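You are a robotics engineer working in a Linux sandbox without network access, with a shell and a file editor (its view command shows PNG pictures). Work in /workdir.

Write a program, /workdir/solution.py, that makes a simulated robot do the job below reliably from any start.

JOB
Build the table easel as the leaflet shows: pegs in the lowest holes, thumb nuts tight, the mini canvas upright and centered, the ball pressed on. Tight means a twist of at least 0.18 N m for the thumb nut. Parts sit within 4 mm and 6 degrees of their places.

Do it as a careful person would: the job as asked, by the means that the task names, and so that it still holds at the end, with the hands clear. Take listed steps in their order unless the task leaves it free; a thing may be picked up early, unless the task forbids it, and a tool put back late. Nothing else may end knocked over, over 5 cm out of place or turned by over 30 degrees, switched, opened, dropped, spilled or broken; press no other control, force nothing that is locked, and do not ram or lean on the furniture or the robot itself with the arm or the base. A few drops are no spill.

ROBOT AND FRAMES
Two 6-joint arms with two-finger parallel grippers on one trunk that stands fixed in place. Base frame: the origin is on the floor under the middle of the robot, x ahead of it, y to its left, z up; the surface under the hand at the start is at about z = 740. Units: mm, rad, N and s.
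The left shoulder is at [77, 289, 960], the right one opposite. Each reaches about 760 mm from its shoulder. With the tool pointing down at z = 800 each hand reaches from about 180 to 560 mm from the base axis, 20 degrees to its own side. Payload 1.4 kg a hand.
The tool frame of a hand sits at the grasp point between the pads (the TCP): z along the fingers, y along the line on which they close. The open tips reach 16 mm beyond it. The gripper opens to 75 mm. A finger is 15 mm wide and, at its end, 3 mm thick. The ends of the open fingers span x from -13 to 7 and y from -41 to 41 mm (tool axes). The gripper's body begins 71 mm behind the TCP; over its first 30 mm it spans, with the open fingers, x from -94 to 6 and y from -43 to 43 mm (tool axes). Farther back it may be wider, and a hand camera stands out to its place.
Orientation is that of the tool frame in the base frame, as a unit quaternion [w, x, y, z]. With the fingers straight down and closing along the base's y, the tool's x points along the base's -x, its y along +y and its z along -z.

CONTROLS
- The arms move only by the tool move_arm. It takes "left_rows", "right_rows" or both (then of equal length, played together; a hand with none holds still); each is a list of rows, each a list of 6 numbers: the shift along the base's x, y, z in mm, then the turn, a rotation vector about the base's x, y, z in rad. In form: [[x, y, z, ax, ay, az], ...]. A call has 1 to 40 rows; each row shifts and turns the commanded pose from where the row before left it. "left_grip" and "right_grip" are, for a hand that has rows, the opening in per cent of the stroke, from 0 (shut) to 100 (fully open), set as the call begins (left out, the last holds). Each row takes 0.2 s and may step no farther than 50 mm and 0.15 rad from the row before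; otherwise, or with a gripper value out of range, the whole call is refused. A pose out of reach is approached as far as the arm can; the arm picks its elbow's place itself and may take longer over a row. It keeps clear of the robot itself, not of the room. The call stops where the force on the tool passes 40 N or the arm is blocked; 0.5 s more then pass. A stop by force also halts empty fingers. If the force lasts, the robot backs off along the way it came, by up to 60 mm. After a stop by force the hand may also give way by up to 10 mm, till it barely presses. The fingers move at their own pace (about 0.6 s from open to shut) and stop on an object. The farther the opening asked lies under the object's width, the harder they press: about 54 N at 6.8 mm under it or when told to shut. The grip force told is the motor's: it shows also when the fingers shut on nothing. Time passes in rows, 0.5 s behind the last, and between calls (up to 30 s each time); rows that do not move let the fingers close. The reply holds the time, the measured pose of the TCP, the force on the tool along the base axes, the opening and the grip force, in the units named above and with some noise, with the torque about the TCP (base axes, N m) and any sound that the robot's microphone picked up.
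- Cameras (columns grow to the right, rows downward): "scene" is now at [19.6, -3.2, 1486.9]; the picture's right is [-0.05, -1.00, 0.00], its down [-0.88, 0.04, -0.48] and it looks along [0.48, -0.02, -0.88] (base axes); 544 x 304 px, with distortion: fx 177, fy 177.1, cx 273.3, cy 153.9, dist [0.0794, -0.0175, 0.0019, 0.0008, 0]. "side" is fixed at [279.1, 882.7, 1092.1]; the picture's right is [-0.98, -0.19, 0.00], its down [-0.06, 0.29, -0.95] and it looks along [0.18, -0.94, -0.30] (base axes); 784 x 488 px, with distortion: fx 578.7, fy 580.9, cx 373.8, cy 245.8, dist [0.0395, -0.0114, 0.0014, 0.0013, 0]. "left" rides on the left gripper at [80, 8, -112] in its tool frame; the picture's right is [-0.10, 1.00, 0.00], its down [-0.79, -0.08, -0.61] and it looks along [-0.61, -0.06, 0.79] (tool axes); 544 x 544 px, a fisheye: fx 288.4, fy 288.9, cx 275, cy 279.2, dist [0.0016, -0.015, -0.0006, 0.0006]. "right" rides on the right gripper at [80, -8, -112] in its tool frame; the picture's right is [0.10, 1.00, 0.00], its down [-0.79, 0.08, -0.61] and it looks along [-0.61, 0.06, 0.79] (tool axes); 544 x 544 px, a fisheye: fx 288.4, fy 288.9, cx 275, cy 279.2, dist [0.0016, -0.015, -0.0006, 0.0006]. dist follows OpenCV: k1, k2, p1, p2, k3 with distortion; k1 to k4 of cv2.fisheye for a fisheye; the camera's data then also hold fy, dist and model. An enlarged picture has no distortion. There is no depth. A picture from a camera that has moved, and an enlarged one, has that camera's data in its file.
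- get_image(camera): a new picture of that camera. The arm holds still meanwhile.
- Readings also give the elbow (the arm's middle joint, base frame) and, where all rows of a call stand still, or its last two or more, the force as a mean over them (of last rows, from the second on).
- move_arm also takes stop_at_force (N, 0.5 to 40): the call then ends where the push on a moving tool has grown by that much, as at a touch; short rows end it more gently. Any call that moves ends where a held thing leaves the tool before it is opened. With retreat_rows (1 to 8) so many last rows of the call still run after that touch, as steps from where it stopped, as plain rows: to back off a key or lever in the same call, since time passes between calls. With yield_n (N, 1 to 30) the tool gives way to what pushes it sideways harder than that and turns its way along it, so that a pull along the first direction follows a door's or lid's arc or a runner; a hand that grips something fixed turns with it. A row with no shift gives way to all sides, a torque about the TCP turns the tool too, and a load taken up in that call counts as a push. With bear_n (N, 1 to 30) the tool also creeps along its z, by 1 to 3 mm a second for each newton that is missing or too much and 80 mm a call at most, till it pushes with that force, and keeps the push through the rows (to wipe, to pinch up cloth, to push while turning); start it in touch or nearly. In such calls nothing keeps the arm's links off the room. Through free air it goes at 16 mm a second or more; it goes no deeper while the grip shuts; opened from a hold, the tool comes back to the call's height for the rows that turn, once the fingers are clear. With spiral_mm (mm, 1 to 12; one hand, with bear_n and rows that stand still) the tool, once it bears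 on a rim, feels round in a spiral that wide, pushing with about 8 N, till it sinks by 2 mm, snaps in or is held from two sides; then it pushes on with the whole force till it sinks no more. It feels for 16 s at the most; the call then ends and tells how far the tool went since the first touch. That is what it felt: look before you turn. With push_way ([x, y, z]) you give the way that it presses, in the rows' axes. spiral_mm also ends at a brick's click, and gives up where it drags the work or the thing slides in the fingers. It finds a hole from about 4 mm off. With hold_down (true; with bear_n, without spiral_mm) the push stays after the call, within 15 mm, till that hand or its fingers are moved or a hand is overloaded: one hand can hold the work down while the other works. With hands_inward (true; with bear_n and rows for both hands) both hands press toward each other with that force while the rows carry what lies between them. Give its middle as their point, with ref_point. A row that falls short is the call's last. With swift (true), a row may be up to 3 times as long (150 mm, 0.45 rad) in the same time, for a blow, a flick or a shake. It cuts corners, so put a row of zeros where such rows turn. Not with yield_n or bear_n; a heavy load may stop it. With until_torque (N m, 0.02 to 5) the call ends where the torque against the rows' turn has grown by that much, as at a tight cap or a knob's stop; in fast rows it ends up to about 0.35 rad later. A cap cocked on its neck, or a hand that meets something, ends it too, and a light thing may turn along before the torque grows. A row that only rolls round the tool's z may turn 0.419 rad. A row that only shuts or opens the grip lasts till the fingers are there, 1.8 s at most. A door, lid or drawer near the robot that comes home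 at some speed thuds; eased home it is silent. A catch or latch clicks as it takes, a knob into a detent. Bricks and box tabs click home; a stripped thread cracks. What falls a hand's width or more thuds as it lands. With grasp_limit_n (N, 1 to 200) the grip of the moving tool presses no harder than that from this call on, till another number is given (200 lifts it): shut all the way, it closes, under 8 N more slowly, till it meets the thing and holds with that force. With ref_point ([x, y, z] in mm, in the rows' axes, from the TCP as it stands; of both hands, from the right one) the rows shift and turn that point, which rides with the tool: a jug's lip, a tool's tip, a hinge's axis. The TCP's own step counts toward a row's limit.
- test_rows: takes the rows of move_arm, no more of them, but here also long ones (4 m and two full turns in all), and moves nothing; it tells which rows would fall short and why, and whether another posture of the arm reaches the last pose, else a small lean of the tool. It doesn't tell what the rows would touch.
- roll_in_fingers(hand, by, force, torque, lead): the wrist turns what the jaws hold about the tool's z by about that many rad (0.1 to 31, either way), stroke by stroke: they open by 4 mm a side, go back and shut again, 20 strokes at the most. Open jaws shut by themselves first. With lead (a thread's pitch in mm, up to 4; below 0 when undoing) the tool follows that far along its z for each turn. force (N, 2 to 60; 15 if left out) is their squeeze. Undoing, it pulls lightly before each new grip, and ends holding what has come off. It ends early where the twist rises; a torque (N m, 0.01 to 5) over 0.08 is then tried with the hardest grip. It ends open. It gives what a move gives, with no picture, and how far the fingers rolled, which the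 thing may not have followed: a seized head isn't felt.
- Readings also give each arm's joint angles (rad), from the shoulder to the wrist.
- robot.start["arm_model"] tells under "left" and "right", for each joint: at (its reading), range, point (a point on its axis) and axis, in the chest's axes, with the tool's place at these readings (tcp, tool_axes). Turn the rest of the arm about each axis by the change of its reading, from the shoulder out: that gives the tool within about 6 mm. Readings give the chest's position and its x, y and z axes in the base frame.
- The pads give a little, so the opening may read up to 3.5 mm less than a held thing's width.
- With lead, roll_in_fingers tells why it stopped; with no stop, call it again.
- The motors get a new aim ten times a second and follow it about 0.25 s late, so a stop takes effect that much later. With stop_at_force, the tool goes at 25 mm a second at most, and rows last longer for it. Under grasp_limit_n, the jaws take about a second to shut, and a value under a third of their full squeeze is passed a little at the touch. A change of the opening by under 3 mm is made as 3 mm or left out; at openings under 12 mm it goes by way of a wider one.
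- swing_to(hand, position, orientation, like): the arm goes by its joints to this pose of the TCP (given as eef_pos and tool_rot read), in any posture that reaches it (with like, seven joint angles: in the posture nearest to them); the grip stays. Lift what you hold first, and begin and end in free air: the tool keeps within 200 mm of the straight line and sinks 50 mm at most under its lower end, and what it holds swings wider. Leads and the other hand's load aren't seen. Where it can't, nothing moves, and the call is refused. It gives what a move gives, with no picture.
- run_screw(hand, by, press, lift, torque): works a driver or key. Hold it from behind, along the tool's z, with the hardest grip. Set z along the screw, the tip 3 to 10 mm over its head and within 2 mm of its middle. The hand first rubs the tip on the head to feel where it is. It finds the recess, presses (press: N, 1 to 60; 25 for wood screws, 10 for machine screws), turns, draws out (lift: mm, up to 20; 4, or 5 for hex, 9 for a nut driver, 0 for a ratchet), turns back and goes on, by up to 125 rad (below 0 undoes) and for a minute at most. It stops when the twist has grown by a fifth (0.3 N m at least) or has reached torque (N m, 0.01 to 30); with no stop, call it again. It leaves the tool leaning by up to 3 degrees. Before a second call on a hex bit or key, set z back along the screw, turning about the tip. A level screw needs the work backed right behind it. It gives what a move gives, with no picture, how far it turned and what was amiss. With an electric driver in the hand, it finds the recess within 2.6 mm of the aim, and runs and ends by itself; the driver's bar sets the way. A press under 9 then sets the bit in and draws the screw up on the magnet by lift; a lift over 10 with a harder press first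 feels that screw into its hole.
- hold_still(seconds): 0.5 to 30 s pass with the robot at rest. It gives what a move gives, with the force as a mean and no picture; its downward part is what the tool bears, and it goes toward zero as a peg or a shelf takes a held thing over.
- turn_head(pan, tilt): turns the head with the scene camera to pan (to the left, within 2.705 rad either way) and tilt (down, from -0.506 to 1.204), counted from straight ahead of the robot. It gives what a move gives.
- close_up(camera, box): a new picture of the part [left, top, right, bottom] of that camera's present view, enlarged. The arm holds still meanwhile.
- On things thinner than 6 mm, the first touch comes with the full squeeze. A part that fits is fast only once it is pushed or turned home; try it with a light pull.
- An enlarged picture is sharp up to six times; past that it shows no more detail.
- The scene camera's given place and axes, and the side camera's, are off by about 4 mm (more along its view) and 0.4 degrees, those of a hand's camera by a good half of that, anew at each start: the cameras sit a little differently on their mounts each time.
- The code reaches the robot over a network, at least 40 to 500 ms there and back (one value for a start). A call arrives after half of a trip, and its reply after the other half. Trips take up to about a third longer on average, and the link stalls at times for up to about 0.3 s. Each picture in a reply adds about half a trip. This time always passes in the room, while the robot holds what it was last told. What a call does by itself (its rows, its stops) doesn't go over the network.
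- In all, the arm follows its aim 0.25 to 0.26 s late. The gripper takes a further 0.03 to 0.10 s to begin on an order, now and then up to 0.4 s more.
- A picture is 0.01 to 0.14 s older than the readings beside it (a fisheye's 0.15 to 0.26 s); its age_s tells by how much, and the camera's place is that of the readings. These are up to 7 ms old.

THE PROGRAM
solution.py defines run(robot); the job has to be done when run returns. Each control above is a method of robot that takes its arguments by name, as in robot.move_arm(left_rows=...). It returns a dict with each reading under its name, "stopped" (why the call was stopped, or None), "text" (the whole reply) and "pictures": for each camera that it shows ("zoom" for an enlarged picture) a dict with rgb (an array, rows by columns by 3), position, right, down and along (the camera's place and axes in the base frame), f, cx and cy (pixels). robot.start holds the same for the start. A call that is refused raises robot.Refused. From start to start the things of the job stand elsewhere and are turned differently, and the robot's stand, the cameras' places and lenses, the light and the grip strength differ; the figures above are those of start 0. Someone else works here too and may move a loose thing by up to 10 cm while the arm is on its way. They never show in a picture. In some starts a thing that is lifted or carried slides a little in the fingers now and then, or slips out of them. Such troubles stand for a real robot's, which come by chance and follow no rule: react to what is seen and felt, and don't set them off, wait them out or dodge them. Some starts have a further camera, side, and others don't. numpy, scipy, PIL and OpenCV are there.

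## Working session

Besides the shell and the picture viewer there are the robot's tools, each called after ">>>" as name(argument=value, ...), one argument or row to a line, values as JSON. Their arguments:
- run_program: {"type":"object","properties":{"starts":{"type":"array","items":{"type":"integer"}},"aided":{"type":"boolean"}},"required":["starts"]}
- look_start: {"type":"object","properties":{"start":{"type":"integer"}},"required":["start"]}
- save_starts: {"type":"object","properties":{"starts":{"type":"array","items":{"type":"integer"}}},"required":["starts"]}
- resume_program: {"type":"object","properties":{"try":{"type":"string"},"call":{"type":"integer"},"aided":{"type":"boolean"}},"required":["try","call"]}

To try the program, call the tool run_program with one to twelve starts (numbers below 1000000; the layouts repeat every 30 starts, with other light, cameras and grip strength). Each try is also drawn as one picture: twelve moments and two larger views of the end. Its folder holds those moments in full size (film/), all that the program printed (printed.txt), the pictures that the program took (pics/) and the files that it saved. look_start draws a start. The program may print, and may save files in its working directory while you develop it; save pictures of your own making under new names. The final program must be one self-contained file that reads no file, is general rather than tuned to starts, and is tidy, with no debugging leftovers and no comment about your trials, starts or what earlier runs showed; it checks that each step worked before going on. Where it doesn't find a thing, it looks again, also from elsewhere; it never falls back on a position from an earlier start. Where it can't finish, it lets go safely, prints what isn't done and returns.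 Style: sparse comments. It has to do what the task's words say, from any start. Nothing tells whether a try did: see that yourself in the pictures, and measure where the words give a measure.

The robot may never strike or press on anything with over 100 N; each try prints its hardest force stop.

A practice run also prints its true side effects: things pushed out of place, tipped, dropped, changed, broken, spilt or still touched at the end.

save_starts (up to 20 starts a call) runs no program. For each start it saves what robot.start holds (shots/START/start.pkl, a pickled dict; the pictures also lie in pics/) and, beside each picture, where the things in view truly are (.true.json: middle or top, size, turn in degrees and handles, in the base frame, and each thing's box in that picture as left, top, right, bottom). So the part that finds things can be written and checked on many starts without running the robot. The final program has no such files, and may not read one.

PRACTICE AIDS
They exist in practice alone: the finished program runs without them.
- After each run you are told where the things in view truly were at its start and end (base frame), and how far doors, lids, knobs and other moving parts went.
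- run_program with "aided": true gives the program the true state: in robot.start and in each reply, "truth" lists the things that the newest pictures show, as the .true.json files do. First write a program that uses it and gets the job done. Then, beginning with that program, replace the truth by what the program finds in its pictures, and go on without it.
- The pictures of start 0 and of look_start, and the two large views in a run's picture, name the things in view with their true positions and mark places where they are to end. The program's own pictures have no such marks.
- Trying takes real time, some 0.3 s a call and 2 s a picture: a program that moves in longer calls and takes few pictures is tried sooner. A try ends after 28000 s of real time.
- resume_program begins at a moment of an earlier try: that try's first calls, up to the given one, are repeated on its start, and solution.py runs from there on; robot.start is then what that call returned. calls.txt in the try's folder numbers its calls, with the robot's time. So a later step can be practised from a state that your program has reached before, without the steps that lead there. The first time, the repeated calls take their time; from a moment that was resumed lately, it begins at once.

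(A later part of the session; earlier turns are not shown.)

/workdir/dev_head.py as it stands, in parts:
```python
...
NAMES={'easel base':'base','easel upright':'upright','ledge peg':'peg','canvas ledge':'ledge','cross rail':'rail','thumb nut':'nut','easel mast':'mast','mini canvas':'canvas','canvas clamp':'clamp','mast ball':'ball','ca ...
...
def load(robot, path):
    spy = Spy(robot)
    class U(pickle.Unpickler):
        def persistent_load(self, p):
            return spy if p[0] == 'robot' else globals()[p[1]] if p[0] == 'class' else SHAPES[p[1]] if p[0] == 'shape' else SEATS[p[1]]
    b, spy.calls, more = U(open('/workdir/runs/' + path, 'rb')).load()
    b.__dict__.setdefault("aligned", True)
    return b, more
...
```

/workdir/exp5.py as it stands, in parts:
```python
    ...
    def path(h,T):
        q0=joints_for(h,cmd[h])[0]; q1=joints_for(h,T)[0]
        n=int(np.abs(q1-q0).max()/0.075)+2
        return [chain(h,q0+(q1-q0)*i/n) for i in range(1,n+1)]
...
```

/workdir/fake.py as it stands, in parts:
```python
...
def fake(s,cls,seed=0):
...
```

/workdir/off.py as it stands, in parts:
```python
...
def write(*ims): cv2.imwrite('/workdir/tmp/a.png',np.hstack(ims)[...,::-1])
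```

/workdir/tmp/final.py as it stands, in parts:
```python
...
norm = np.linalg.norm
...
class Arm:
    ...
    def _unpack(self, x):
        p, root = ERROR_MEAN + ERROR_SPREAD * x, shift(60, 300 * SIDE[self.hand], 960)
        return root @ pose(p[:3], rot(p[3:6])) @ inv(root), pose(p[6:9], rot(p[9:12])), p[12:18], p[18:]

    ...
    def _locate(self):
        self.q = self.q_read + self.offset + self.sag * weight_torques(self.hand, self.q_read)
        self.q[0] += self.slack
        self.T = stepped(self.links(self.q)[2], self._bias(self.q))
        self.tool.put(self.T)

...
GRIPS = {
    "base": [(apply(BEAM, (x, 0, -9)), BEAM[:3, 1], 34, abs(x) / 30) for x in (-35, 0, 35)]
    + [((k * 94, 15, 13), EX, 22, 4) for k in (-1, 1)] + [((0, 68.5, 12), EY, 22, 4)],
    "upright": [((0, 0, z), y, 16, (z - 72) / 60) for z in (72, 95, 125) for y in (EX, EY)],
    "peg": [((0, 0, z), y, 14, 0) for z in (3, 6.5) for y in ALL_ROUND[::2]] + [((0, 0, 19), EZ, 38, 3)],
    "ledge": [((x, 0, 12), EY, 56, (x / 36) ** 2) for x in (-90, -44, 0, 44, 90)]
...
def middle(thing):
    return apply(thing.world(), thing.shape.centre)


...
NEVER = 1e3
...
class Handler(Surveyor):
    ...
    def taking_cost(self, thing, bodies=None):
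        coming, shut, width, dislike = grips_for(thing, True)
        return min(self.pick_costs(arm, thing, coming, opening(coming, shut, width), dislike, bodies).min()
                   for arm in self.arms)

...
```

View /workdir/runs/057_start24/film.png

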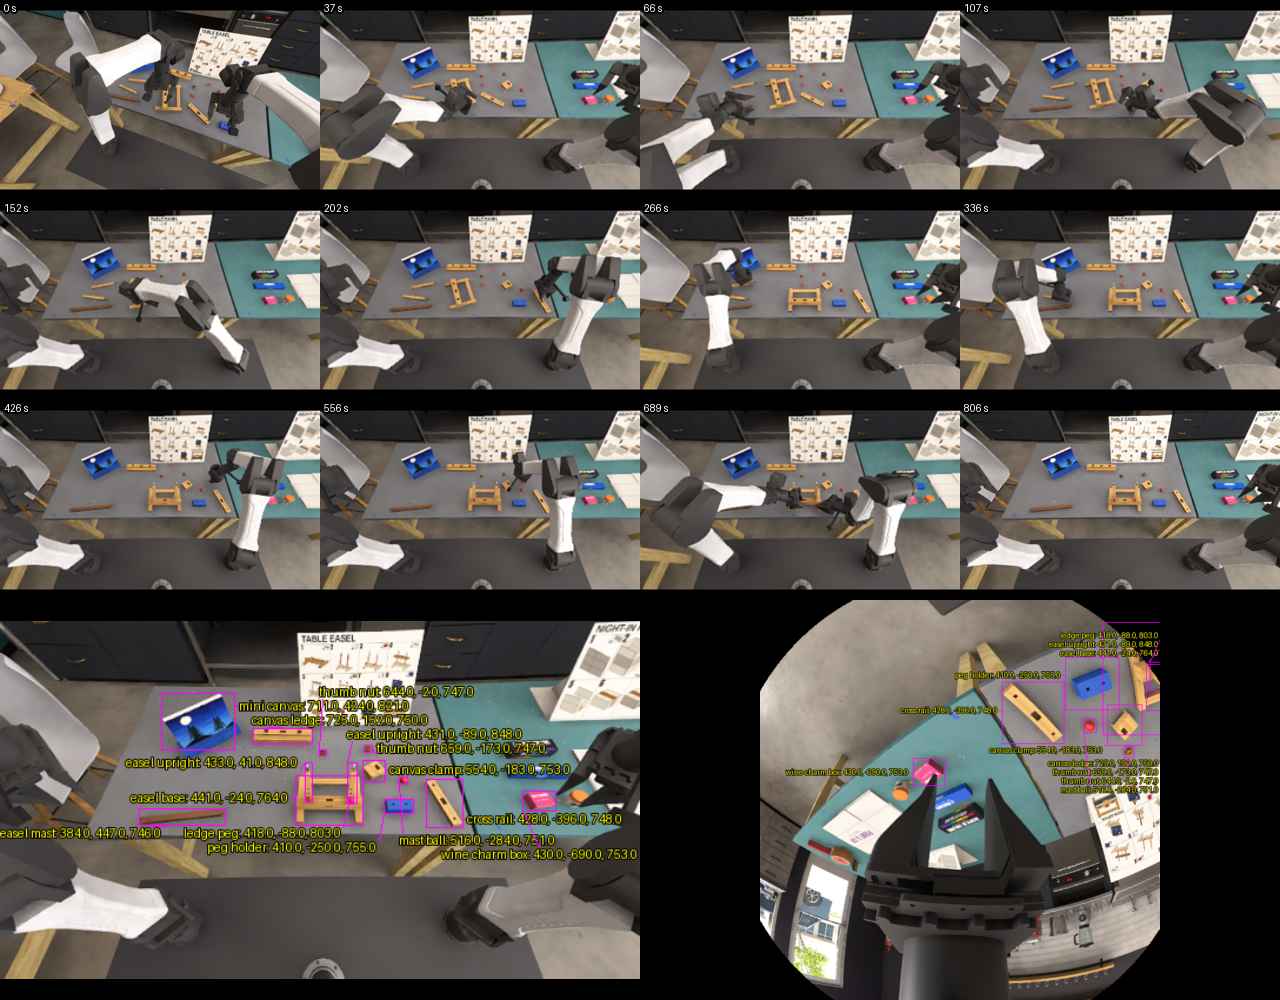

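```bash
cd /workdir && cat src/i_grips.py src/b_kin.py; cat off.py; cat t_pick.py
```

```text
# ---------------------------------------------------------------- where parts are held and where they go

PAD = 8.0
ALL_ROUND = [rot(EZ * a) @ EY for a in np.arange(12) * math.pi / 12]

# Pad point, closing direction, width and dislike, all in the part's own axes.
GRIPS = {
    "base": [(apply(BEAM, (x, 0, -9)), BEAM[:3, 1], 34, abs(x) / 30) for x in (-35, 0, 35)]
    + [((k * 94, 15, 13), EX, 22, 4) for k in (-1, 1)] + [((0, 68.5, 12), EY, 22, 4)],
    "upright": [((0, 0, z), y, 16, (z - 72) / 60) for z in (72, 95, 125) for y in (EX, EY)],
    "peg": [((0, 0, z), y, 14, 0) for z in (3, 6.5) for y in ALL_ROUND[::2]] + [((0, 0, 19), EZ, 38, 3)],
    "ledge": [((x, 0, 12), EY, 56, (x / 36) ** 2) for x in (-90, -44, 0, 44, 90)]
    + [((x, 15, 10), EZ, 20, 2) for x in (-40, 0, 40)],
    "rail": [((x, 0, 8), y, w, abs(x) / 30) for x in (-55, -25, 0, 25, 55) for y, w in ((EY, 29), (EZ, 16))],
    "nut": [((0, 0, z), y, 26, (11 - z) / 2) for z in (7, 11) for y in ALL_ROUND] + [((0, 0, 7), EZ, 14, 2)],
    "mast": [((0, 0, z), y, w, abs(z - 128) / 60) for z in (128, 185, 210) for y, w in ((EX, 22), (EY, 12))],
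    "canvas": [((x, 0, 133), EY, 18, abs(x) / 35) for x in (-80, -55, -33, 0, 33, 55, 80)],
    "clamp": [((0, y, 19), EX, 50, (y / 24) ** 2) for y in (-23, -12, 0, 12, 23)]
    + [((x, 0, 19), EY, 58, 1 + abs(x) / 18) for x in (-18, 0, 18)] + [((0, -12, 17), EZ, 20, 2)],
    "ball": [((0, 0, 11), y, 26, 0) for y in ALL_ROUND],
}


def clears_table(T):
    behind_tips = HAND_POINTS[:, 2] < -12
    return table_gaps(HAND_POINTS[behind_tips], HAND_RADII[behind_tips], T) > 3


def grips_for(thing, rough):
    """Tool poses in the part's axes as the fingers come in and once they are shut, with widths and dislikes."""
    T = thing.world()
    down, found = -T[2, :3], []
    skews, pitches = [(0, 0)], np.arange(-8, 9) * 7.5
    if rough:
        pitches = np.r_[pitches, np.outer((-1, 1), (41, 47.5, 50, 55)).ravel()]
        skews += [(k * a, 0) for k in (-1, 1) for a in (12, 24, 32, 40)[:4 if thing.kind == "canvas" else 2]]
        skews += [(0, k * 22) for k in (-1, 1) if thing.kind != "canvas"]
    for point, y, width, dislike in GRIPS[thing.kind]:
        if abs(down @ y) > 0.3:
            continue
        z = unit(down - (down @ y) * np.asarray(y))
        for pitch in pitches * DEG:
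            for k in (-1, 1):
                shut = frame(point, rot(np.asarray(y) * pitch) @ z, k * np.asarray(y))
                for lean, twist in skews:
                    skew = pose(R=rot(np.cross(y, z) * lean * DEG) @ rot(z * twist * DEG))
                    coming = shift(*point) @ skew @ inv(shift(*point)) @ shut
                    found.append((coming, shut, width, dislike + abs(pitch) + (abs(lean) + abs(twist)) / 5))
    if not found:
        raise Trouble(f"the {thing.kind} lies so that it can't be taken")
    coming, shut, width, dislike = (np.array(v) for v in zip(*found))
    tips = [(x, y, PAD) for x in (-6, 6) for y in (-1, 1)] * np.c_[np.ones(len(width)), width / 2 + 6,
                                                                   np.ones(len(width))][:, None]
    lowest = apply(T @ coming, tips)[..., 2].min(1) - TABLE
    back = np.maximum(0, 2 - lowest) / np.maximum(-(T @ coming)[:, 2, 2], 0.1)
    for G in (coming, shut):
        G[:, :3, 3] -= G[:, :3, 2] * (PAD + back[:, None])
    ok = (back < 9) & clears_table(T @ coming)
    return coming[ok], shut[ok], width[ok], (dislike + back / 4)[ok]


# How far beside its mouth a part still goes in, and how far it may stand out once it is home.
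CAPTURE = dict(upright=1.7, peg=1.3, ledge=2, rail=1.1, nut=1, mast=2.5, canvas=1.6, clamp=2, ball=1.2)
HIGHEST = dict(upright=1.6, peg=1.9, ledge=2, rail=1.6, nut=2.5, mast=2, canvas=2.2, clamp=2.5, ball=2.5)


class Seat:
    """A part's place on the easel: its equivalent poses in the beam's axes, and the straight way in.

    mouths are the distances from the seat at which its leading point (beam axes, when seated) enters something;
    play is how loosely it sits, about that point; tell is how far from there a camera best sees whether it is home.
    """

    def __init__(self, kind, T, turns, lead, mouths, play, travel=None, out=EZ, side=0):
        self.kind, self.lead, self.mouths, self.play = kind, np.array(lead, float), mouths, play
        self.travel, self.out, self.side, self.capture = travel or mouths[0], out, side, CAPTURE[kind]
        self.span, self.tell = 110 if kind in ("ledge", "rail", "canvas") else 0, 230 if kind == "mast" else 10
        self.details = (-SOCKET_X, SOCKET_X) if kind == "rail" else ()
        self.poses = np.array([T @ turn(EZ, 2 * math.pi * i / turns) for i in range(turns)])
        stops = np.linspace(0, self.travel + 8, max(4, int(self.travel / 22) + 1))
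        self.ways = np.stack([moved(self.poses, out * s) for s in stops], 1)

    def runs(self, shut, width):
        """The different runs of the tool (beam axes) for these grips, a grip of each, and the run by grip and pose."""
        grip, way = np.indices((len(shut), len(self.poses))).reshape(2, -1)
        first, which = distinct(np.c_[(self.poses[way] @ shut[grip]).reshape(-1, 16), width[grip]])
        return self.ways[way[first]] @ shut[grip[first], None], grip[first], which.reshape(len(shut), -1)


def easel_seats():
    hole, shoulder, stud, dowel = (z - SOCKET_DEPTH for z in (42, 148.4, 176, 256))
    ledge, rail_top, foot = hole + 7, shoulder + 16, -SOCKET_DEPTH
    sides = list(enumerate((-SOCKET_X, SOCKET_X)))
    return ([Seat("upright", shift(x, 0, foot), 2, (x, 0, foot), [SOCKET_DEPTH], (0.15, 0.15, 0.4, 0.7, 0.7, 1), side=i)
             for i, x in sides]
            + [Seat("peg", shift(x, -21.2, hole) @ turn(EX, -math.pi / 2), 36, (x, 16.8, hole), [24.8],
                    (0.3, 0.3, 1.5, 1.5, 1.5, 0), out=-EY, side=i) for i, x in sides]
            + [Seat("ledge", shift(0, -LEDGE_HOLES, ledge), 1, (0, 0, ledge), [shoulder - ledge],
                    (0.7, 0.7, 0.7, 2.5, 0.4, 0.5), stud - ledge),
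               Seat("rail", shift(0, 0, shoulder), 2, (0, 0, shoulder), [stud - shoulder],
                    (1.2, 1.5, 0.4, 1, 0.3, 0.7))]
            + [Seat("nut", shift(x, 0, rail_top), 24, (x, 0, rail_top), [stud - rail_top],
                    (1, 1.5, 1.5, 1, 1, 0), side=i) for i, x in sides]
            + [Seat("mast", shift(0, 0, foot), 2, (0, 0, foot), [z - foot for z in (rail_top, ledge + 20, 0)],
                    (0.2, 0.2, 0.5, 0.6, 0.5, 0.8)),
               Seat("canvas", shift(0, -25.7, ledge + 12), 1, (0, -25.7, ledge + 12), [8], (2, 1.5, 0.6, 2, 0.3, 0.7)),
               Seat("clamp", shift(0, -CLAMP_HOLE, ledge + 155), 1, (0, 0, ledge + 162), [dowel - 8.5 - ledge - 162, 7],
                    (1.5, 2, 1.5, 2, 1, 2), dowel - ledge - 155),
               Seat("ball", shift(0, 0, dowel - 8.5), 24, (0, 0, dowel - 8.5), [8.5], (1.5, 2, 1.5, 0, 0, 0))])


SEATS = easel_seats()


# ---------------------------------------------------------------- arm kinematics

UPPER, FORE, FORE_BEND, WRIST, HAND, CRANK = 264.0, 252.24, 0.2402, 74.0, 166.4, 44.0
Q_LOW = np.array([-2.583, -1.535, 0.035, -1.535, 0.035, -2.059])
Q_HIGH = np.array([3.019, 2.059, 3.054, 1.535, 3.106, 2.059])
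SIDE = {"left": 1.0, "right": -1.0}


def chain(hand, q):
    """Joint points, joint axes and tool pose for six joint angles (or a stack of them)."""
    s = SIDE[hand]
    q = np.moveaxis(np.asarray(q, float), -1, 0)[..., None]
    out = np.cos(q[0]) * EX - s * np.sin(q[0]) * EY
    n = s * np.sin(q[0]) * EX + np.cos(q[0]) * EY

    def way(a):
        return np.sin(a) * out + np.cos(a) * EZ

    root = 0 * out + (60.0, 300.0 * s, 960.0)
    shoulder = root + 20 * out
    elbow = shoulder + UPPER * way(q[1])
    knuckle = elbow + FORE * way(q[1] + q[2] - FORE_BEND)
    pitch, tilt, roll = q[1] + q[2] + q[3], s * (q[4] - math.pi / 2), -s * q[5]
    d, a = way(pitch), way(pitch - math.pi / 2)
    wrist = knuckle + WRIST * d
    z, y0 = np.cos(tilt) * d + np.sin(tilt) * n, np.cos(tilt) * n - np.sin(tilt) * d
    x, y = np.sin(roll) * y0 - np.cos(roll) * a, np.cos(roll) * y0 + np.sin(roll) * a
    tool = np.zeros(out.shape[:-1] + (4, 4))
    tool[..., :3, :] = np.stack([x, y, z, wrist + HAND * z + CRANK * x], -1)
    tool[..., 3, 3] = 1
    points = np.stack([root, shoulder, elbow, knuckle, wrist, wrist], -2)
    return points, np.stack([0 * out - s * EZ, n, n, n, s * a, -s * z], -2), tool


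def joints_for(hand, T, offset=0.0):
    """Elbow-up joint angles for a tool pose (or a stack), and the room (rad) left to the nearest limit."""
    s = SIDE[hand]
    x, z = T[..., :3, 0], T[..., :3, 2]
    w = T[..., :3, 3] - HAND * z - CRANK * x - (60.0, 300.0 * s, 960.0)
    az = np.arctan2(w[..., 1], w[..., 0])

    def in_arm_plane(v):
        return (v[..., 0] * np.cos(az) + v[..., 1] * np.sin(az), v[..., 1] * np.cos(az) - v[..., 0] * np.sin(az),
                v[..., 2])

    (z_out, z_side, z_up), (x_out, x_side, x_up) = in_arm_plane(z), in_arm_plane(x)
    tilt, pitch = np.arcsin(np.clip(z_side, -1, 1)), np.arctan2(z_out, z_up) % (2 * math.pi)
    sin, cos = np.sin(pitch), np.cos(pitch)
    r, h = np.hypot(w[..., 0], w[..., 1]) - 20 - WRIST * sin, w[..., 2] - WRIST * cos
    span = np.hypot(r, h)
    bend = np.arccos(np.clip((span ** 2 - UPPER ** 2 - FORE ** 2) / (2 * UPPER * FORE), -1, 1))
    q2 = np.arctan2(r, h) - np.arctan2(FORE * np.sin(bend), UPPER + FORE * np.cos(bend))
    q3 = bend + FORE_BEND
    roll = np.arctan2(np.cos(tilt) * x_side - z_side * (sin * x_out + cos * x_up), cos * x_out - sin * x_up)
    q = np.stack([-s * az, q2, q3, pitch - q2 - q3, math.pi / 2 + s * tilt, -s * roll], -1)
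    room = np.minimum(q - offset - Q_LOW, Q_HIGH - q + offset).min(-1)
    return q, np.minimum(room, (UPPER + FORE - span) / 100)
exec(open('/workdir/fake.py').read())
from PIL import Image
class Null:
    calls=0
    class Refused(Exception): pass
def save(*a,**k): pass
def load(path):
    class U(pickle.Unpickler):
        def persistent_load(self, p):
            return Null() if p[0] == 'robot' else globals()[p[1]] if p[0] == 'class' else SHAPES[p[1]] if p[0] == 'shape' else SEATS[p[1]]
    b, calls, more = U(open('/workdir/runs/' + path, 'rb')).load()
    return b
def pic_of(d,call):
    calls=[l.split() for l in open(f'/workdir/runs/{d}/calls.txt')]
    pc=[int(c[0]) for c in calls if c[3] in('close_up','get_image')]
    pics=sorted([p for p in glob.glob(f'/workdir/runs/{d}/pics/*.png') if not p.split('/')[-1].startswith('000_')],key=lambda p:int(p.split('/')[-1].split('_')[0]))
    p=dict(zip(pc[len(pc)-len(pics):],pics))[call]
    j=json.load(open(p[:-4]+'.json')); j['rgb']=np.array(Image.open(p).convert('RGB'))
    return View(j)
def write(*ims): cv2.imwrite('/workdir/tmp/a.png',np.hstack(ims)[...,::-1])
exec(open('/workdir/fake.py').read())
for s in map(int,sys.argv[1:]):
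    b=fake(s,Planner,1); out=[]
    for t in b.things:
        if t.kind not in GRIPS: continue
        coming, shut, width, dislike = grips_for(t, True)
        c=[b.pick_costs(a,t,coming,opening(coming,shut,width),dislike).min() for a in b.arms]
        if min(c)>3 or middle(t)[0]<235: out.append((t.kind,middle(t)[:2].round().tolist(),round(yaw_of(t.T)/DEG),np.round(c,1).tolist()))
    print(s,round(b.edge),out,flush=True)
```

```bash
cd /workdir && cat src/h_plan.py; ls shots | tr '\n' ' '
```

```text
# ---------------------------------------------------------------- room to move

FAR = 45.0
PLATFORM = Node(np.eye(4), shape=Shape(BLACK).box((-100, 170), (-440, 440), (790, 860))
                .box((-80, 40), (-50, 50), (860, 1600)).done())
LIMB_RADII = np.r_[np.full(6, 55.0), np.linspace(52, 42, 7), 38, 38]
BULK_POINTS = np.array([(-44, 0, -130), (-44, 0, -70), (-10, 0, -15), (88, 0, -117), (35, 0, -122)], float)
BULK_RADII = np.array([45.0, 72, 52, 26, 22])


def limb_balls(arm, P, A):
    upper, fore = np.linspace(0, 1, 7)[:6, None], np.linspace(0, 1, 7)[:, None]
    return np.concatenate([P[:, 1:2] * (1 - upper) + P[:, 2:3] * upper, P[:, 2:3] * (1 - fore) + P[:, 3:4] * fore,
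                           P[:, 4:5], P[:, 4:5] + 60 * SIDE[arm.hand] * A[:, 4:5]], 1)


def ball_gaps(a, ra, b, rb):
    return (norm(a[:, :, None] - b[:, None], axis=-1) - ra[:, None] - rb).min((1, 2))


def cloud_gaps(points, radii, T, bodies):
    """The least distance between the bodies and a cloud of balls carried along the poses T."""
    best, middle = np.full(len(T), FAR), (points.min(0) + points.max(0)) / 2
    size, centres = (norm(points - middle, axis=1) + radii).max(), apply(T, [middle])[:, 0]
    for body in bodies:
        back, shape = inv(body.world()), body.shape
        c = apply(back, centres)
        near = np.flatnonzero(norm(np.maximum(0, np.maximum(shape.low - c, c - shape.high)), axis=1) < size + FAR)
        for k in batches(len(near), 100000 // len(points)):
            own = apply(back @ T[near[k]], points)
            boxed = np.maximum(shape.low - own, own - shape.high)
            boxed = np.maximum(np.maximum(boxed[..., 0], boxed[..., 1]), boxed[..., 2]) - radii
            i, j = np.nonzero(boxed < FAR)
            if i.size:
                exact = np.maximum(shape.distance(own[i, j]) - radii[j], boxed[i, j])
                np.minimum.at(best, near[k[i]], exact)
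    return best


def table_gaps(points, radii, T):
    return (T[:, 2, :3] @ points.T - radii).min(1) + T[:, 2, 3] - TABLE


def hand_gaps(T, gap, bodies, tip_grace=0.0):
    points = HAND_POINTS + np.outer(HAND_SLIDE * gap, EY)
    best = cloud_gaps(points, HAND_RADII, T, bodies)
    return np.minimum(best, table_gaps(points, HAND_RADII - tip_grace * (points[:, 2] > -12), T))


def part_gaps(kind, T, bodies, table=True):
    points = CLOUDS[kind]
    best = cloud_gaps(points, np.zeros(len(points)), T, bodies)
    return np.minimum(best, table_gaps(points, 0, T)) if table else best


class Space:
    """What one arm has to keep clear of, as it is now or with the given opening and load."""

    def __init__(self, arm, other, bodies, gap, load=None, other_q=None):
        self.arm, self.gap, self.load = arm, gap, load
        self.bodies = [b for b in bodies if b is not arm.held] + [PLATFORM]
        self.other = None
        if other is not None:
            P, A, T = other.links(other.q[None] if other_q is None else other_q)
            self.other = np.concatenate([limb_balls(other, P, A), apply(T, BULK_POINTS)], 1).reshape(1, -1, 3)
            self.other_radii = np.tile(np.r_[LIMB_RADII, BULK_RADII], len(T)) + 15

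    def limbs(self, q):
        P, A, T = self.arm.links(q)
        balls, bulk = limb_balls(self.arm, P, A), apply(T, BULK_POINTS)
        best = np.minimum((balls[..., 2] - LIMB_RADII).min(1) - TABLE,
                          ball_gaps(bulk, BULK_RADII, balls[:, :10], LIMB_RADII[:10]))
        # Close to the arm's first axis, the wrist can't be steered by poses.
        best = np.minimum(best, ((P[:, 4] - P[:, 0]) * (P[:, 1] - P[:, 0])).sum(1) / 20 - 70)
        for body in self.bodies:
            own = apply(inv(body.world()), balls[:, 3:])
            boxed = norm(np.maximum(0, np.maximum(body.shape.low - own, own - body.shape.high)), axis=-1)
            if (boxed - LIMB_RADII[3:]).min() < FAR:
                exact = np.maximum(body.shape.distance(own.reshape(-1, 3)).reshape(boxed.shape), boxed)
                best = np.minimum(best, (exact - LIMB_RADII[3:]).min(1))
        if self.other is not None:
            best = np.minimum(best, ball_gaps(np.concatenate([balls, bulk], 1), np.r_[LIMB_RADII, BULK_RADII],
                                              self.other, self.other_radii))
        if self.load is not None:
            points = apply(T @ self.load[1], CLOUDS[self.load[0]][::6])
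            best = np.minimum(best, ball_gaps(points, np.zeros(points.shape[1]), balls[:, :13], LIMB_RADII[:13]))
            if self.other is not None:
                best = np.minimum(best, ball_gaps(points, np.zeros(points.shape[1]), self.other, self.other_radii))
        return best

    def gaps(self, q):
        T = self.arm.links(q)[2]
        best = np.minimum(self.limbs(q), hand_gaps(T, self.gap, self.bodies))
        if self.load is not None:
            best = np.minimum(best, part_gaps(self.load[0], T @ self.load[1], self.bodies))
        return best

    def route(self, goal, margin=25.0, effort=400):
        """Corners of a joint path to the goal; the margin shrinks only near its two ends."""
        ends = np.array([self.arm.q, goal])
        spare = self.gaps(ends) - 1.5

        def free(a, b):
            q = a + (b - a) * np.linspace(0, 1, int(np.abs(b - a).max() / 0.03) + 2)[1:, None]
            need = np.minimum(margin, (spare + 70 * norm(q[:, None] - ends, axis=-1)).min(1))
            return all((self.gaps(q[k::4]) >= need[k::4]).all() for k in (2, 0, 1, 3) if k < len(q))

        if free(*ends):
            return [goal]
        rng = np.random.default_rng(0)
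        low, high = Q_LOW + self.arm.offset + 0.08, Q_HIGH + self.arm.offset - 0.08
        low[2] = 0.55
        trees = [[(ends[0], None)], [(ends[1], None)]]
        for i in range(effort):
            side = i % 2
            aim = ends[0] + rng.uniform() * (goal - ends[0]) + rng.normal(size=6) * rng.uniform(0.15, 0.9)
            aim[1] -= 0.25 * rng.uniform()
            aim = np.clip(aim, low, high)
            twig = min(trees[side], key=lambda t: norm(t[0] - aim))
            aim = twig[0] + (aim - twig[0]) * min(1.0, rng.uniform(0.3, 1.5) / norm(aim - twig[0]))
            if not free(twig[0], aim):
                continue
            trees[side].append((aim, twig))
            meet = min(trees[1 - side], key=lambda t: norm(t[0] - aim))
            if free(aim, meet[0]):
                halves = [[], []]
                for half, twig in ((halves[side], trees[side][-1]), (halves[1 - side], meet)):
                    while twig is not None:
                        half.append(twig[0])
                        twig = twig[1]
                corners, path = halves[0][::-1] + halves[1], [0]
                while path[-1] < len(corners) - 1:
                    at = path[-1]
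                    path.append(next(j for j in range(len(corners) - 1, at, -1)
                                     if j == at + 1 or free(corners[at], corners[j])))
                return [corners[j] for j in path[1:]]
        return None
0 1 10 100 101 102 103 104 105 106 107 108 109 11 12 120 121 122 123 124 125 126 127 128 129 13 130 131 132 133 134 135 136 137 138 139 14 15 16 17 18 19 2 3 4 43 5 6 60 61 62 63 64 65 66 67 68 69 7 70 71 72 73 74 75 76 77 78 8 9 90 91 92 93 94 95 96 97 98 99 
```

>>> save_starts(
  starts=[20,21,22,23,24,25,26,27,28,29],
)

```text
shots/20: start.pkl, pics/000_scene.true.json, pics/000_right.true.json, pics/000_left.true.json, pics/000_side.true.json
shots/21: start.pkl, pics/000_scene.true.json, pics/000_right.true.json, pics/000_left.true.json, pics/000_side.true.json
shots/22: start.pkl, pics/000_scene.true.json, pics/000_right.true.json, pics/000_left.true.json, pics/000_side.true.json
shots/23: start.pkl, pics/000_scene.true.json, pics/000_right.true.json, pics/000_left.true.json, pics/000_side.true.json
shots/24: start.pkl, pics/000_scene.true.json, pics/000_right.true.json, pics/000_left.true.json, pics/000_side.true.json
shots/25: start.pkl, pics/000_scene.true.json, pics/000_right.true.json, pics/000_left.true.json, pics/000_side.true.json
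shots/26: start.pkl, pics/000_scene.true.json, pics/000_right.true.json, pics/000_left.true.json, pics/000_side.true.json
shots/27: start.pkl, pics/000_scene.true.json, pics/000_right.true.json, pics/000_left.true.json, pics/000_side.true.json
shots/28: start.pkl, pics/000_scene.true.json, pics/000_right.true.json, pics/000_left.true.json, pics/000_side.true.json
shots/29: start.pkl, pics/000_scene.true.json, pics/000_right.true.json, pics/000_left.true.json, pics/000_side.true.json
```

```bash
cd /workdir && cat fake.py; cat src/[a-y]_*.py > lib.py; time python t_pick.py $(seq 0 29)
```

```text
exec(open('/workdir/lib.py').read())
VERB=[False]
def log(*a):
    if VERB[0]: print(*a)
def show(*a): pass
class FakeRobot:
    class Refused(Exception): pass
    def __init__(self,s):
        self.start=pickle.load(open(f'/workdir/shots/{s}/start.pkl','rb')); self.r={k:v for k,v in self.start.items() if k!='pictures'}; self.r['stopped']=None
        self.T={h:from_reading(self.start[h+'_eef_pos'],self.start[h+'_tool_rot']) for h in SIDE}; self.t=0
    def move_arm(self,**kw):
        for h in SIDE:
            for row in kw.get(h+'_rows',[]): self.T[h]=stepped(self.T[h],np.array(row)); self.t+=.2
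            if h+'_grip' in kw: self.r[h+'_finger_gap']=kw[h+'_grip']*.75
            q=Rotation.from_matrix(self.T[h][:3,:3]).as_quat(); self.r[h+"_joint angles"]=np.insert(joints_for(h,self.T[h])[0],2,0); self.r[h+'_eef_pos']=self.T[h][:3,3]; self.r[h+'_tool_rot']=[q[3],*q[:3]]
        self.t+=.8
        return dict(self.r)
def fake(s,cls,seed=0):
    b=cls(FakeRobot(s)); rng=np.random.default_rng(seed*100+s)
    b.things=[new_thing(NAMES[t['name']],truth_pose(t),1,1) for t in layout(s)]
    x=b.of_kind('block')[0].T[0,3]+340; b.edge=x-435
    b.fixtures=[Node(np.eye(4),shape=Shape(WHITE).solid([(x+40+a,y,z) for y in (-400,300) for a,z in ((0,740),(150,1010),(250,740))]).done())]
    for a in b.arms:
        a.x=np.clip(rng.normal(size=24),-1.6,1.6)*(seed>0); a.foot,a.tip,a.offset,a.sag=a._unpack(a.x); a._locate(); a.follow([PARKED+a.offset])
    return bTraceback (most recent call last):
  File "/workdir/t_pick.py", line 2, in <module>
    for s in map(int,sys.argv[1:]):
                     ^^^
NameError: name 'sys' is not defined. Did you forget to import 'sys'?

real	0m1.096s
user	0m1.221s
sys	0m0.177s
```

```bash
cd /workdir && grep -ln "def layout" -r . --include=*.py | head; head -20 t_surv.py; ls old; python -c "
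import json;d=json.load(open('shots/24/pics/000_scene.true.json'));print(type(d), (d if isinstance(d,list) else d)[0] if isinstance(d,list) else list(d))"
```

```text
import pickle,glob,json,sys,collections,time
exec(open('/workdir/off.py').read())
src=open('dev_head.py').read(); exec(src[src.index('NAMES='):src.index('def aided')])
def pj(p,gain):
    j=json.load(open(p[:-4]+'.json')); j['rgb']=np.clip(np.array(Image.open(p).convert('RGB'))*gain,0,255).astype(np.uint8); return j
def sets():
    out={}
    for d in sorted(glob.glob('runs/*_start*')):
        s=int(d.split('start')[1]); n=int(d.split('/')[1][:3])
        if n<20 or not glob.glob(d+'/calls.txt'): continue
        pics=sorted(p for p in glob.glob(d+'/pics/*.png') if '/000_' not in p)
        k=[i for i,p in enumerate(pics[:8]) if 'scene' in p]
        if k and len(pics)>k[0]+4 and all('zoom' in p for p in pics[k[0]+1:k[0]+5]) and int(pics[k[0]].split('/')[-1].split('_')[0])<15: out[s]=pics[k[0]:k[0]+5]
    return out
class R(FakeRobot):
    def __init__(self,s,pics,level):
        super().__init__(s%30); self.r['text']=''; self.i=0
        im=np.array(Image.open(pics[1]).convert('RGB')); self.level=np.median(im[120:,250:,1])
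        self.pics=[pj(p,1 if level is None else level/self.level) for p in pics]
    def turn_head(self,**k): pass
a_geom.py
b_kin.py
c_cam.py
d_shape.py
f_fit.py
final_1.py
src_0527
src_0730
src_0900
src_1000
<class 'dict'> ['time_s', 'things']
```

```bash
cd /workdir && python - <<'EOF'
s=open('fake.py').read()
s=s.replace("VERB=[False]\n",'''import pickle,glob,json,sys,time
_src=open('/workdir/dev_head.py').read(); exec(_src[_src.index('NAMES='):_src.index('def aided')])
np.set_printoptions(precision=2,suppress=True,linewidth=200)
def layout(s):
    out={}
    for k in range(s%30,150,30):
        for p in glob.glob(f'/workdir/shots/{k}/pics/*.true.json'):
            for t in json.load(open(p))['things']:
                if t['name'] in NAMES and not any(o['name']==t['name'] and norm(np.subtract(o['centre'],t['centre']))<8 for o in out.values()): out[len(out)]=t
    out=list(out.values())
    if not any(t['name']=='canvas holder' for t in out):
        c=[t for t in out if t['name']=='mini canvas'][0]; out.append(dict(name='canvas holder',centre=[*c['centre'][:2],755],yaw=c['yaw'],tilt=0,size=[220,70,30]))
    return out
VERB=[False]
def save(*a,**k): pass
''')
s=s.replace("self.r['stopped']=None","self.r['stopped']=None; self.r['text']=''")
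s=s.replace("    for a in b.arms:\n        a.x=","    b.ends=[-470,700]\n    for a in b.arms:\n        a.x=")
open('fake.py','w').write(s)
EOF
python -c "
import json;d=json.load(open('shots/24/pics/000_scene.true.json'));print(d['things'][0])"; time python t_pick.py $(seq 0 29)
```

```text
{'name': 'easel base', 'centre': [496.0, 146.0, 764.0], 'size': [210.0, 175.0, 48.0], 'yaw': -163.0, 'tilt': 0, 'foot_top_z': [740.0, 788.0], 'box': [263, 126, 308, 171]}
0 265 []
1 315 [('canvas', [738.0, 366.0], -99, [10.7, 1000.0]), ('clamp', [723.0, 56.0], -112, [1000.0, 1000.0]), ('ball', [729.0, -206.0], -16, [1000.0, 6.0])]
2 265 [('canvas', [721.0, 381.0], -85, [8.0, 1000.0])]
3 215 []
4 265 []
5 265 [('canvas', [611.0, 493.0], -63, [4.8, 1000.0])]
6 315 [('canvas', [614.0, 456.0], -71, [4.8, 1000.0])]
7 215 []
8 165 [('peg', [188.0, 57.0], 15, [7.3, 7.3])]
9 265 []
10 215 []
11 165 [('mast', [231.0, 456.0], -5, [1.0, 1000.0])]
12 165 [('canvas', [591.0, 535.0], -82, [4.8, 1000.0])]
13 265 [('peg', [685.0, -170.0], -130, [1000.0, 6.3]), ('canvas', [709.0, 358.0], -102, [6.4, 1000.0])]
14 215 []
15 215 []
16 265 [('peg', [681.0, -245.0], -162, [1000.0, 5.3]), ('canvas', [685.0, 443.0], -89, [7.6, 1000.0])]
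17 215 [('canvas', [597.0, 306.0], -87, [4.8, 1000.0])]
18 165 [('mast', [233.0, 516.0], -14, [1.0, 1000.0]), ('canvas', [586.0, 461.0], -82, [4.8, 1000.0])]
19 215 []
20 265 [('canvas', [609.0, 380.0], -99, [3.2, 1000.0])]
21 165 [('peg', [199.0, -226.0], -175, [19.8, 8.6])]
22 315 [('nut', [693.0, -57.0], -12, [1000.0, 4.8]), ('ball', [713.0, 85.0], 81, [1000.0, 1000.0])]
23 365 [('peg', [696.0, -157.0], -20, [1000.0, 6.3]), ('rail', [608.0, -242.0], -98, [1000.0, 3.2]), ('canvas', [687.0, 392.0], -61, [6.7, 1000.0])]
24 315 [('peg', [703.0, -92.0], 29, [1000.0, 10.1]), ('ledge', [725.0, 152.0], -92, [1000.0, 1000.0]), ('canvas', [711.0, 424.0], -52, [7.2, 1000.0])]
25 265 []
26 165 []
27 315 [('upright', [568.0, 310.0], 9, [3.0, 1000.0]), ('canvas', [733.0, 329.0], -113, [8.8, 1000.0])]
28 315 [('base', [566.0, 212.0], -102, [4.3, 8.3]), ('peg', [671.0, -166.0], 44, [1000.0, 5.4]), ('peg', [697.0, -34.0], 85, [1000.0, 10.3]), ('canvas', [696.0, 527.0], -73, [9.6, 1000.0])]
29 265 []
real	1m20.508s
user	2m14.966s
sys	0m0.930s
```

```bash
cd /workdir && ls runs/*/state_p.pkl | wc -l && cat > t_far.py <<'EOF'
exec(open('/workdir/off.py').read())
import os
if not os.path.exists('armx.pkl'):
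    X={}
    for p in sorted(glob.glob('runs/*/state_0.pkl')):
        try: b=load(p[5:]); X[p.split('start')[1].split('/')[0]]=[a.x for a in b.arms]
        except Exception as e: print(p,e)
    pickle.dump(list(X.values()),open('armx.pkl','wb'))
X=pickle.load(open('armx.pkl','rb')); print(len(X))
def with_x(b,xs):
    for a,x in zip(b.arms,xs): a.x=x; a.foot,a.tip,a.offset,a.sag=a._unpack(x); a._locate()
if __name__=='__main__':
  for s in map(int,sys.argv[1:]):
    b=fake(s,Planner,0)
    for t in b.things:
        if t.kind not in GRIPS: continue
        d=min(norm(middle(t)[:2]-(60,k*300)) for k in (-1,1))
        if d<600 and middle(t)[0]>235: continue
        c=[]
        for xs in X[:24]:
            with_x(b,xs); c.append(b.taking_cost(t))
        c=np.sort(c)
        if c[-1]>6: print(s,t.kind,middle(t)[:2].round(),round(d),'never',(c>=NEVER).sum(),'of',len(c),c[[0,len(c)//2,-3,-1]].round(1),flush=True)
EOF
time python t_far.py $(seq 0 29)
```

```text
29
27
1 canvas [738. 366.] 681 never 1 of 24 [   8.     9.2   12.5 1000. ]
1 clamp [723.  56.] 706 never 7 of 24 [   7.7   24.9 1000.  1000. ]
1 ball [ 729. -206.] 676 never 0 of 24 [1.4 3.2 5.4 7.5]
2 canvas [721. 381.] 666 never 2 of 24 [   8.     8.2   10.9 1000. ]
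6 nut [684. -13.] 687 never 0 of 24 [1.2 2.7 7.8 9.7]
8 peg [188.  57.] 275 never 0 of 24 [7.3 7.3 7.3 7.3]
13 peg [ 685. -170.] 638 never 0 of 24 [3.5 5.7 6.2 8.4]
13 canvas [709. 358.] 652 never 0 of 24 [6.4 7.2 8.  9.2]
16 canvas [685. 443.] 641 never 0 of 24 [6.4 6.8 8.  8.7]
21 peg [ 199. -226.] 157 never 0 of 24 [8.6 8.6 8.6 8.6]
22 nut [693. -57.] 678 never 0 of 24 [1.2 1.9 3.9 8.9]
22 ball [713.  85.] 687 never 2 of 24 [   1.3    3.     8.3 1000. ]
23 peg [ 696. -157.] 652 never 0 of 24 [ 5.8  8.1 10.1 11. ]
23 canvas [687. 392.] 634 never 0 of 24 [5.1 5.8 6.8 8.1]
24 peg [703. -92.] 676 never 1 of 24 [   9.8   10.2   11.2 1000. ]
24 ledge [725. 152.] 681 never 24 of 24 [1000. 1000. 1000. 1000.]
24 canvas [711. 424.] 663 never 0 of 24 [5.6 6.4 7.4 8.9]
27 canvas [733. 329.] 674 never 0 of 24 [ 6.1  7.5  8.6 10. ]
28 peg [697. -34.] 690 never 15 of 24 [   8.3 1000.  1000.  1000. ]
28 canvas [696. 527.] 675 never 5 of 24 [   8.     9.4 1000.  1000. ]
real	5m14.382s
user	7m43.013s
sys	0m3.944s
```

```bash
cd /workdir && cat src/a_geom.py | sed -n 1,103p; sed -n 150,268p src/j_survey.py
```

```text
import copy
import math
from functools import partial

import cv2
import numpy as np
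from scipy import ndimage
from scipy.spatial import ConvexHull, cKDTree
from scipy.spatial.transform import Rotation

EX, EY, EZ = np.eye(3)
DEG = math.pi / 180
MM_DEG = np.array([1, 1, 1, DEG, DEG, DEG])
norm = np.linalg.norm


# ---------------------------------------------------------------- poses

def unit(v):
    v = np.asarray(v, float)
    return v / norm(v)


def rot(v):
    return cv2.Rodrigues(np.asarray(v, float).reshape(3, 1))[0]


def rotvec(R):
    return Rotation.from_matrix(R).as_rotvec()


def pose(p=(0, 0, 0), R=None):
    T = np.eye(4)
    T[:3, 3] = p
    if R is not None:
        T[:3, :3] = R
    return T


def shift(x=0.0, y=0.0, z=0.0):
    return pose((x, y, z))


def turn(axis, angle):
    return pose(R=rot(np.asarray(axis) * angle))


def inv(T):
    return pose(-T[:3, :3].T @ T[:3, 3], T[:3, :3].T)


def apply(T, pts):
    origin = T[:3, 3] if T.ndim == 2 else T[..., None, :3, 3]
    return np.asarray(pts, float) @ np.swapaxes(T[..., :3, :3], -1, -2) + origin


def moved(T, d):
    T = np.array(T, float)
    T[..., :3, 3] += d
    return T


def frame(p, z, y):
    z = unit(z)
    x = unit(np.cross(y, z))
    return pose(p, np.column_stack([x, np.cross(z, x), z]))


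def gap_between(A, B):
    """Shift and turn (base axes) that take pose A to pose B."""
    turned = B[..., :3, :3] @ np.swapaxes(A[..., :3, :3], -1, -2)
    return np.concatenate([B[..., :3, 3] - A[..., :3, 3], rotvec(turned)], -1)


def stepped(T, d):
    return pose(T[:3, 3] + d[:3], rot(d[3:]) @ T[:3, :3])


def line(A, B, n):
    d = gap_between(A, B)
    return np.array([stepped(A, d * i / n) for i in range(n + 1)])


def yaw_of(T):
    return math.atan2(T[1, 0], T[0, 0])


def wrap(a):
    return (a + math.pi) % (2 * math.pi) - math.pi


def batches(n, size):
    return np.array_split(np.arange(n), n // size + 1)


def distinct(rows):
    """The indices of the first of each set of equal rows, and for each row the number of its set."""
    _, first, which = np.unique(rows.reshape(len(rows), -1).round(2) + 0.0, True, True, axis=0)
    return first, which.ravel()


def from_reading(p, q):
    return pose(p, Rotation.from_quat([q[1], q[2], q[3], q[0]]).as_matrix())
        if found and found[0][0] > 0.5:
            group[0].put(found[0][1])
            self.confirm(plot, group)

    def search(self):
        """Looks with the hands into the places that the head can't see."""
        xs, ys = np.meshgrid(np.arange(self.edge - 30, 800, 22), np.arange(self.ends[0] + 10, self.ends[1], 22))
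        ground = np.c_[xs.ravel(), ys.ravel(), np.full(xs.size, TABLE + 7)]
        bodies = self.things + self.fixtures + [PLATFORM]
        for body in self.fixtures + [PLATFORM]:
            ground = ground[body.shape.distance(apply(inv(body.world()), ground)) > 0]
        need = np.where(in_view(self.head.world(), ground, bodies + self.hands(), 0), 0.02, 1.0)
        for _ in range(8):
            if not set(self.missing()) - {"block"}:
                return
            options = []
            for arm in self.arms:
                aims = ground[self.rng.choice(len(ground), 12, p=need / need.sum())]
                q = np.vstack([self.viewpoints(arm, aim, 120, 260, 420, 1.5)[:6] for aim in aims])
                for qi in q[self.space(arm).gaps(q) > 35] if len(q) else []:
                    C = arm.links(qi)[2] @ arm.lens.T
                    seen = in_view(C, ground, bodies + [Node(C @ inv(arm.lens.T), shape=arm.fingers.shape)], 0.7)
                    seen &= norm(ground - C[:3, 3], axis=1) < 480
                    options.append((need @ seen, arm, qi, seen))
            _, arm, q, seen = max(options, key=lambda o: o[0])
            self.go(arm, q)
            view = arm.snap()
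            arm.tool.loosen()
            plot = Plot([view])
            self.mask_room(plot, 40)
            for thing in self.things:
                plot.cover(thing, 4)
            self.find_missing(plot)
            need[seen] *= 0.05
            self.park(arm)

    def new_side(self, thing, sides):
        """Takes a hand's camera to where it sees a thing from as far as may be from the sides so far, and adds that."""
        centre, others, options = middle(thing), [t for t in self.things if t is not thing] + [PLATFORM], []
        for arm in self.arms:
            self.park(arm)
        for arm in self.arms:
            q = self.viewpoints(arm, centre, 1500, 150, 230, 1.2)[:200]
            for qi in q[self.space(arm).gaps(q) > 25] if len(q) else []:
                T = arm.links(qi)[2]
                screens = others + [Node(T, shape=arm.fingers.shape)]
                if in_view(T @ arm.lens.T, centre + 12 * OCTAHEDRON, screens, 0.7).all():
                    side = unit((T @ arm.lens.T)[:3, 3] - centre)
                    options.append((norm(side - sides, axis=1).min(), arm, qi, side))
        if not options:
            raise Trouble(f"no camera gets a view of the {thing.kind}")
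        _, arm, q, side = max(options, key=lambda o: o[0])
        self.go(arm, q)
        sides.append(side)
        return arm

    def examine(self, thing):
        """Looks from several sides at a small part that has fallen, till it is plain how it has come to rest."""
        if thing.kind == "ball":
            return self.find_bore(thing)
        sides, evidence = [-EZ], 0
        rivals = [turn(EZ, a * DEG) @ T for T in resting(thing.kind) for a in range(0, 360, 30)]
        while len(sides) < 6:
            arm, centre = self.new_side(thing, sides), middle(thing)
            view, tallies, poses = arm.snap(centre + (thing.shape.radius + 25) * OCTAHEDRON), [], []
            for T in rivals:
                arm.loosen()
                thing.put(moved(T, centre * (1, 1, 0)), play=lying_play(T, 5, 12))
                self.fit([view], [thing], 14, 2)
                fit = self.fit([view], [thing], 4, 2)
                tallies.append(fit.tally(thing) + fit.tally(thing, 26))
                poses.append(thing.world())
            found, expected = np.transpose(tallies)
            score = (2 * found - expected) / (found.max() + 8)
            evidence = evidence + score
            best = poses[evidence.argmax()]
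            others = [e for e, T in zip(evidence, poses) if not alike(thing.kind, T, best)]
            log("examine", thing.kind, sides[-1], evidence.argmax(), score.reshape(-1, 12).max(1), evidence.max() - max(others))
            thing.put(best, play=lying_play(best, 3, 3))
            if score.max() < 0.3:
                thing.doubted = True
                raise Trouble(f"the {thing.kind} isn't where it was")
            if len(sides) > 2 and evidence.max() > max(others) + 0.15:
                break
        thing.fallen = False

    def find_bore(self, ball):
        """Looks round a fallen ball for the dark spot of its hole; where none shows, the ball stands on it."""
        sides, darkest, R = [-EZ], 0.08, AS_IS
        turns = Rotation.random(6000, self.rng).as_matrix()
        ring = np.array([rot(EZ * a) @ EX for a in np.arange(12) * math.pi / 6])
        while len(sides) < 8 and darkest < 0.5:
            arm = self.new_side(ball, sides)
            view, C = arm.snap(middle(ball) + 38 * OCTAHEDRON), arm.lens.world()
            red, green, blue = cv2.GaussianBlur(view.smooth, (5, 5), 0).transpose(2, 0, 1)
            labels = ndimage.label(ndimage.binary_fill_holes((red > 1.6 * green + 6) & (green < 1.5 * blue + 10)))[0]
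            areas = np.bincount(labels.ravel())[1:]
            if areas.max(initial=0) < 300:
                ball.doubted = True
                raise Trouble("the ball isn't where it was")
            patch = labels == 1 + areas.argmax()
            ray = unit(C[:3, :3] @ view.rays(np.argwhere(patch)[:, ::-1]).mean(0))
            centre, facing = C[:3, 3] + ray * (TABLE + 12.5 - C[2, 3]) / ray[2], turns[turns[:, :, 2] @ ray > 0.3]
            circles = [apply(inv(C), centre + (r * ring - 10 * EZ) @ facing.transpose(0, 2, 1)) for r in (2.5, 5.8)]
            hole, face = (ndimage.map_coordinates(red * patch, view.pixels(c).T[::-1], order=1) + 5 for c in circles)
            contrast = np.log(np.sort(face, 0)[2] / hole.mean(0))
            log("examine ball", sides[-1], round(contrast.max(), 2), facing[contrast.argmax()][:, 2], centre)
            if contrast.max() > darkest:
                darkest, R = contrast.max(), pose(R=facing[contrast.argmax()])
            T = on_table("ball", R)
            T = moved(T, (centre - apply(T, 10 * EZ)) * (1, 1, 0))
            ball.put(T, play=lying_play(T, 3, 3))
        ball.fallen = False


def in_view(C, points, bodies, cone):
    own = apply(inv(C), points)
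    depth = norm(own, axis=1)
    return (first_hit(bodies, C, own / depth[:, None])[0] > depth - 2) & (own[:, 2] > cone * depth)
```

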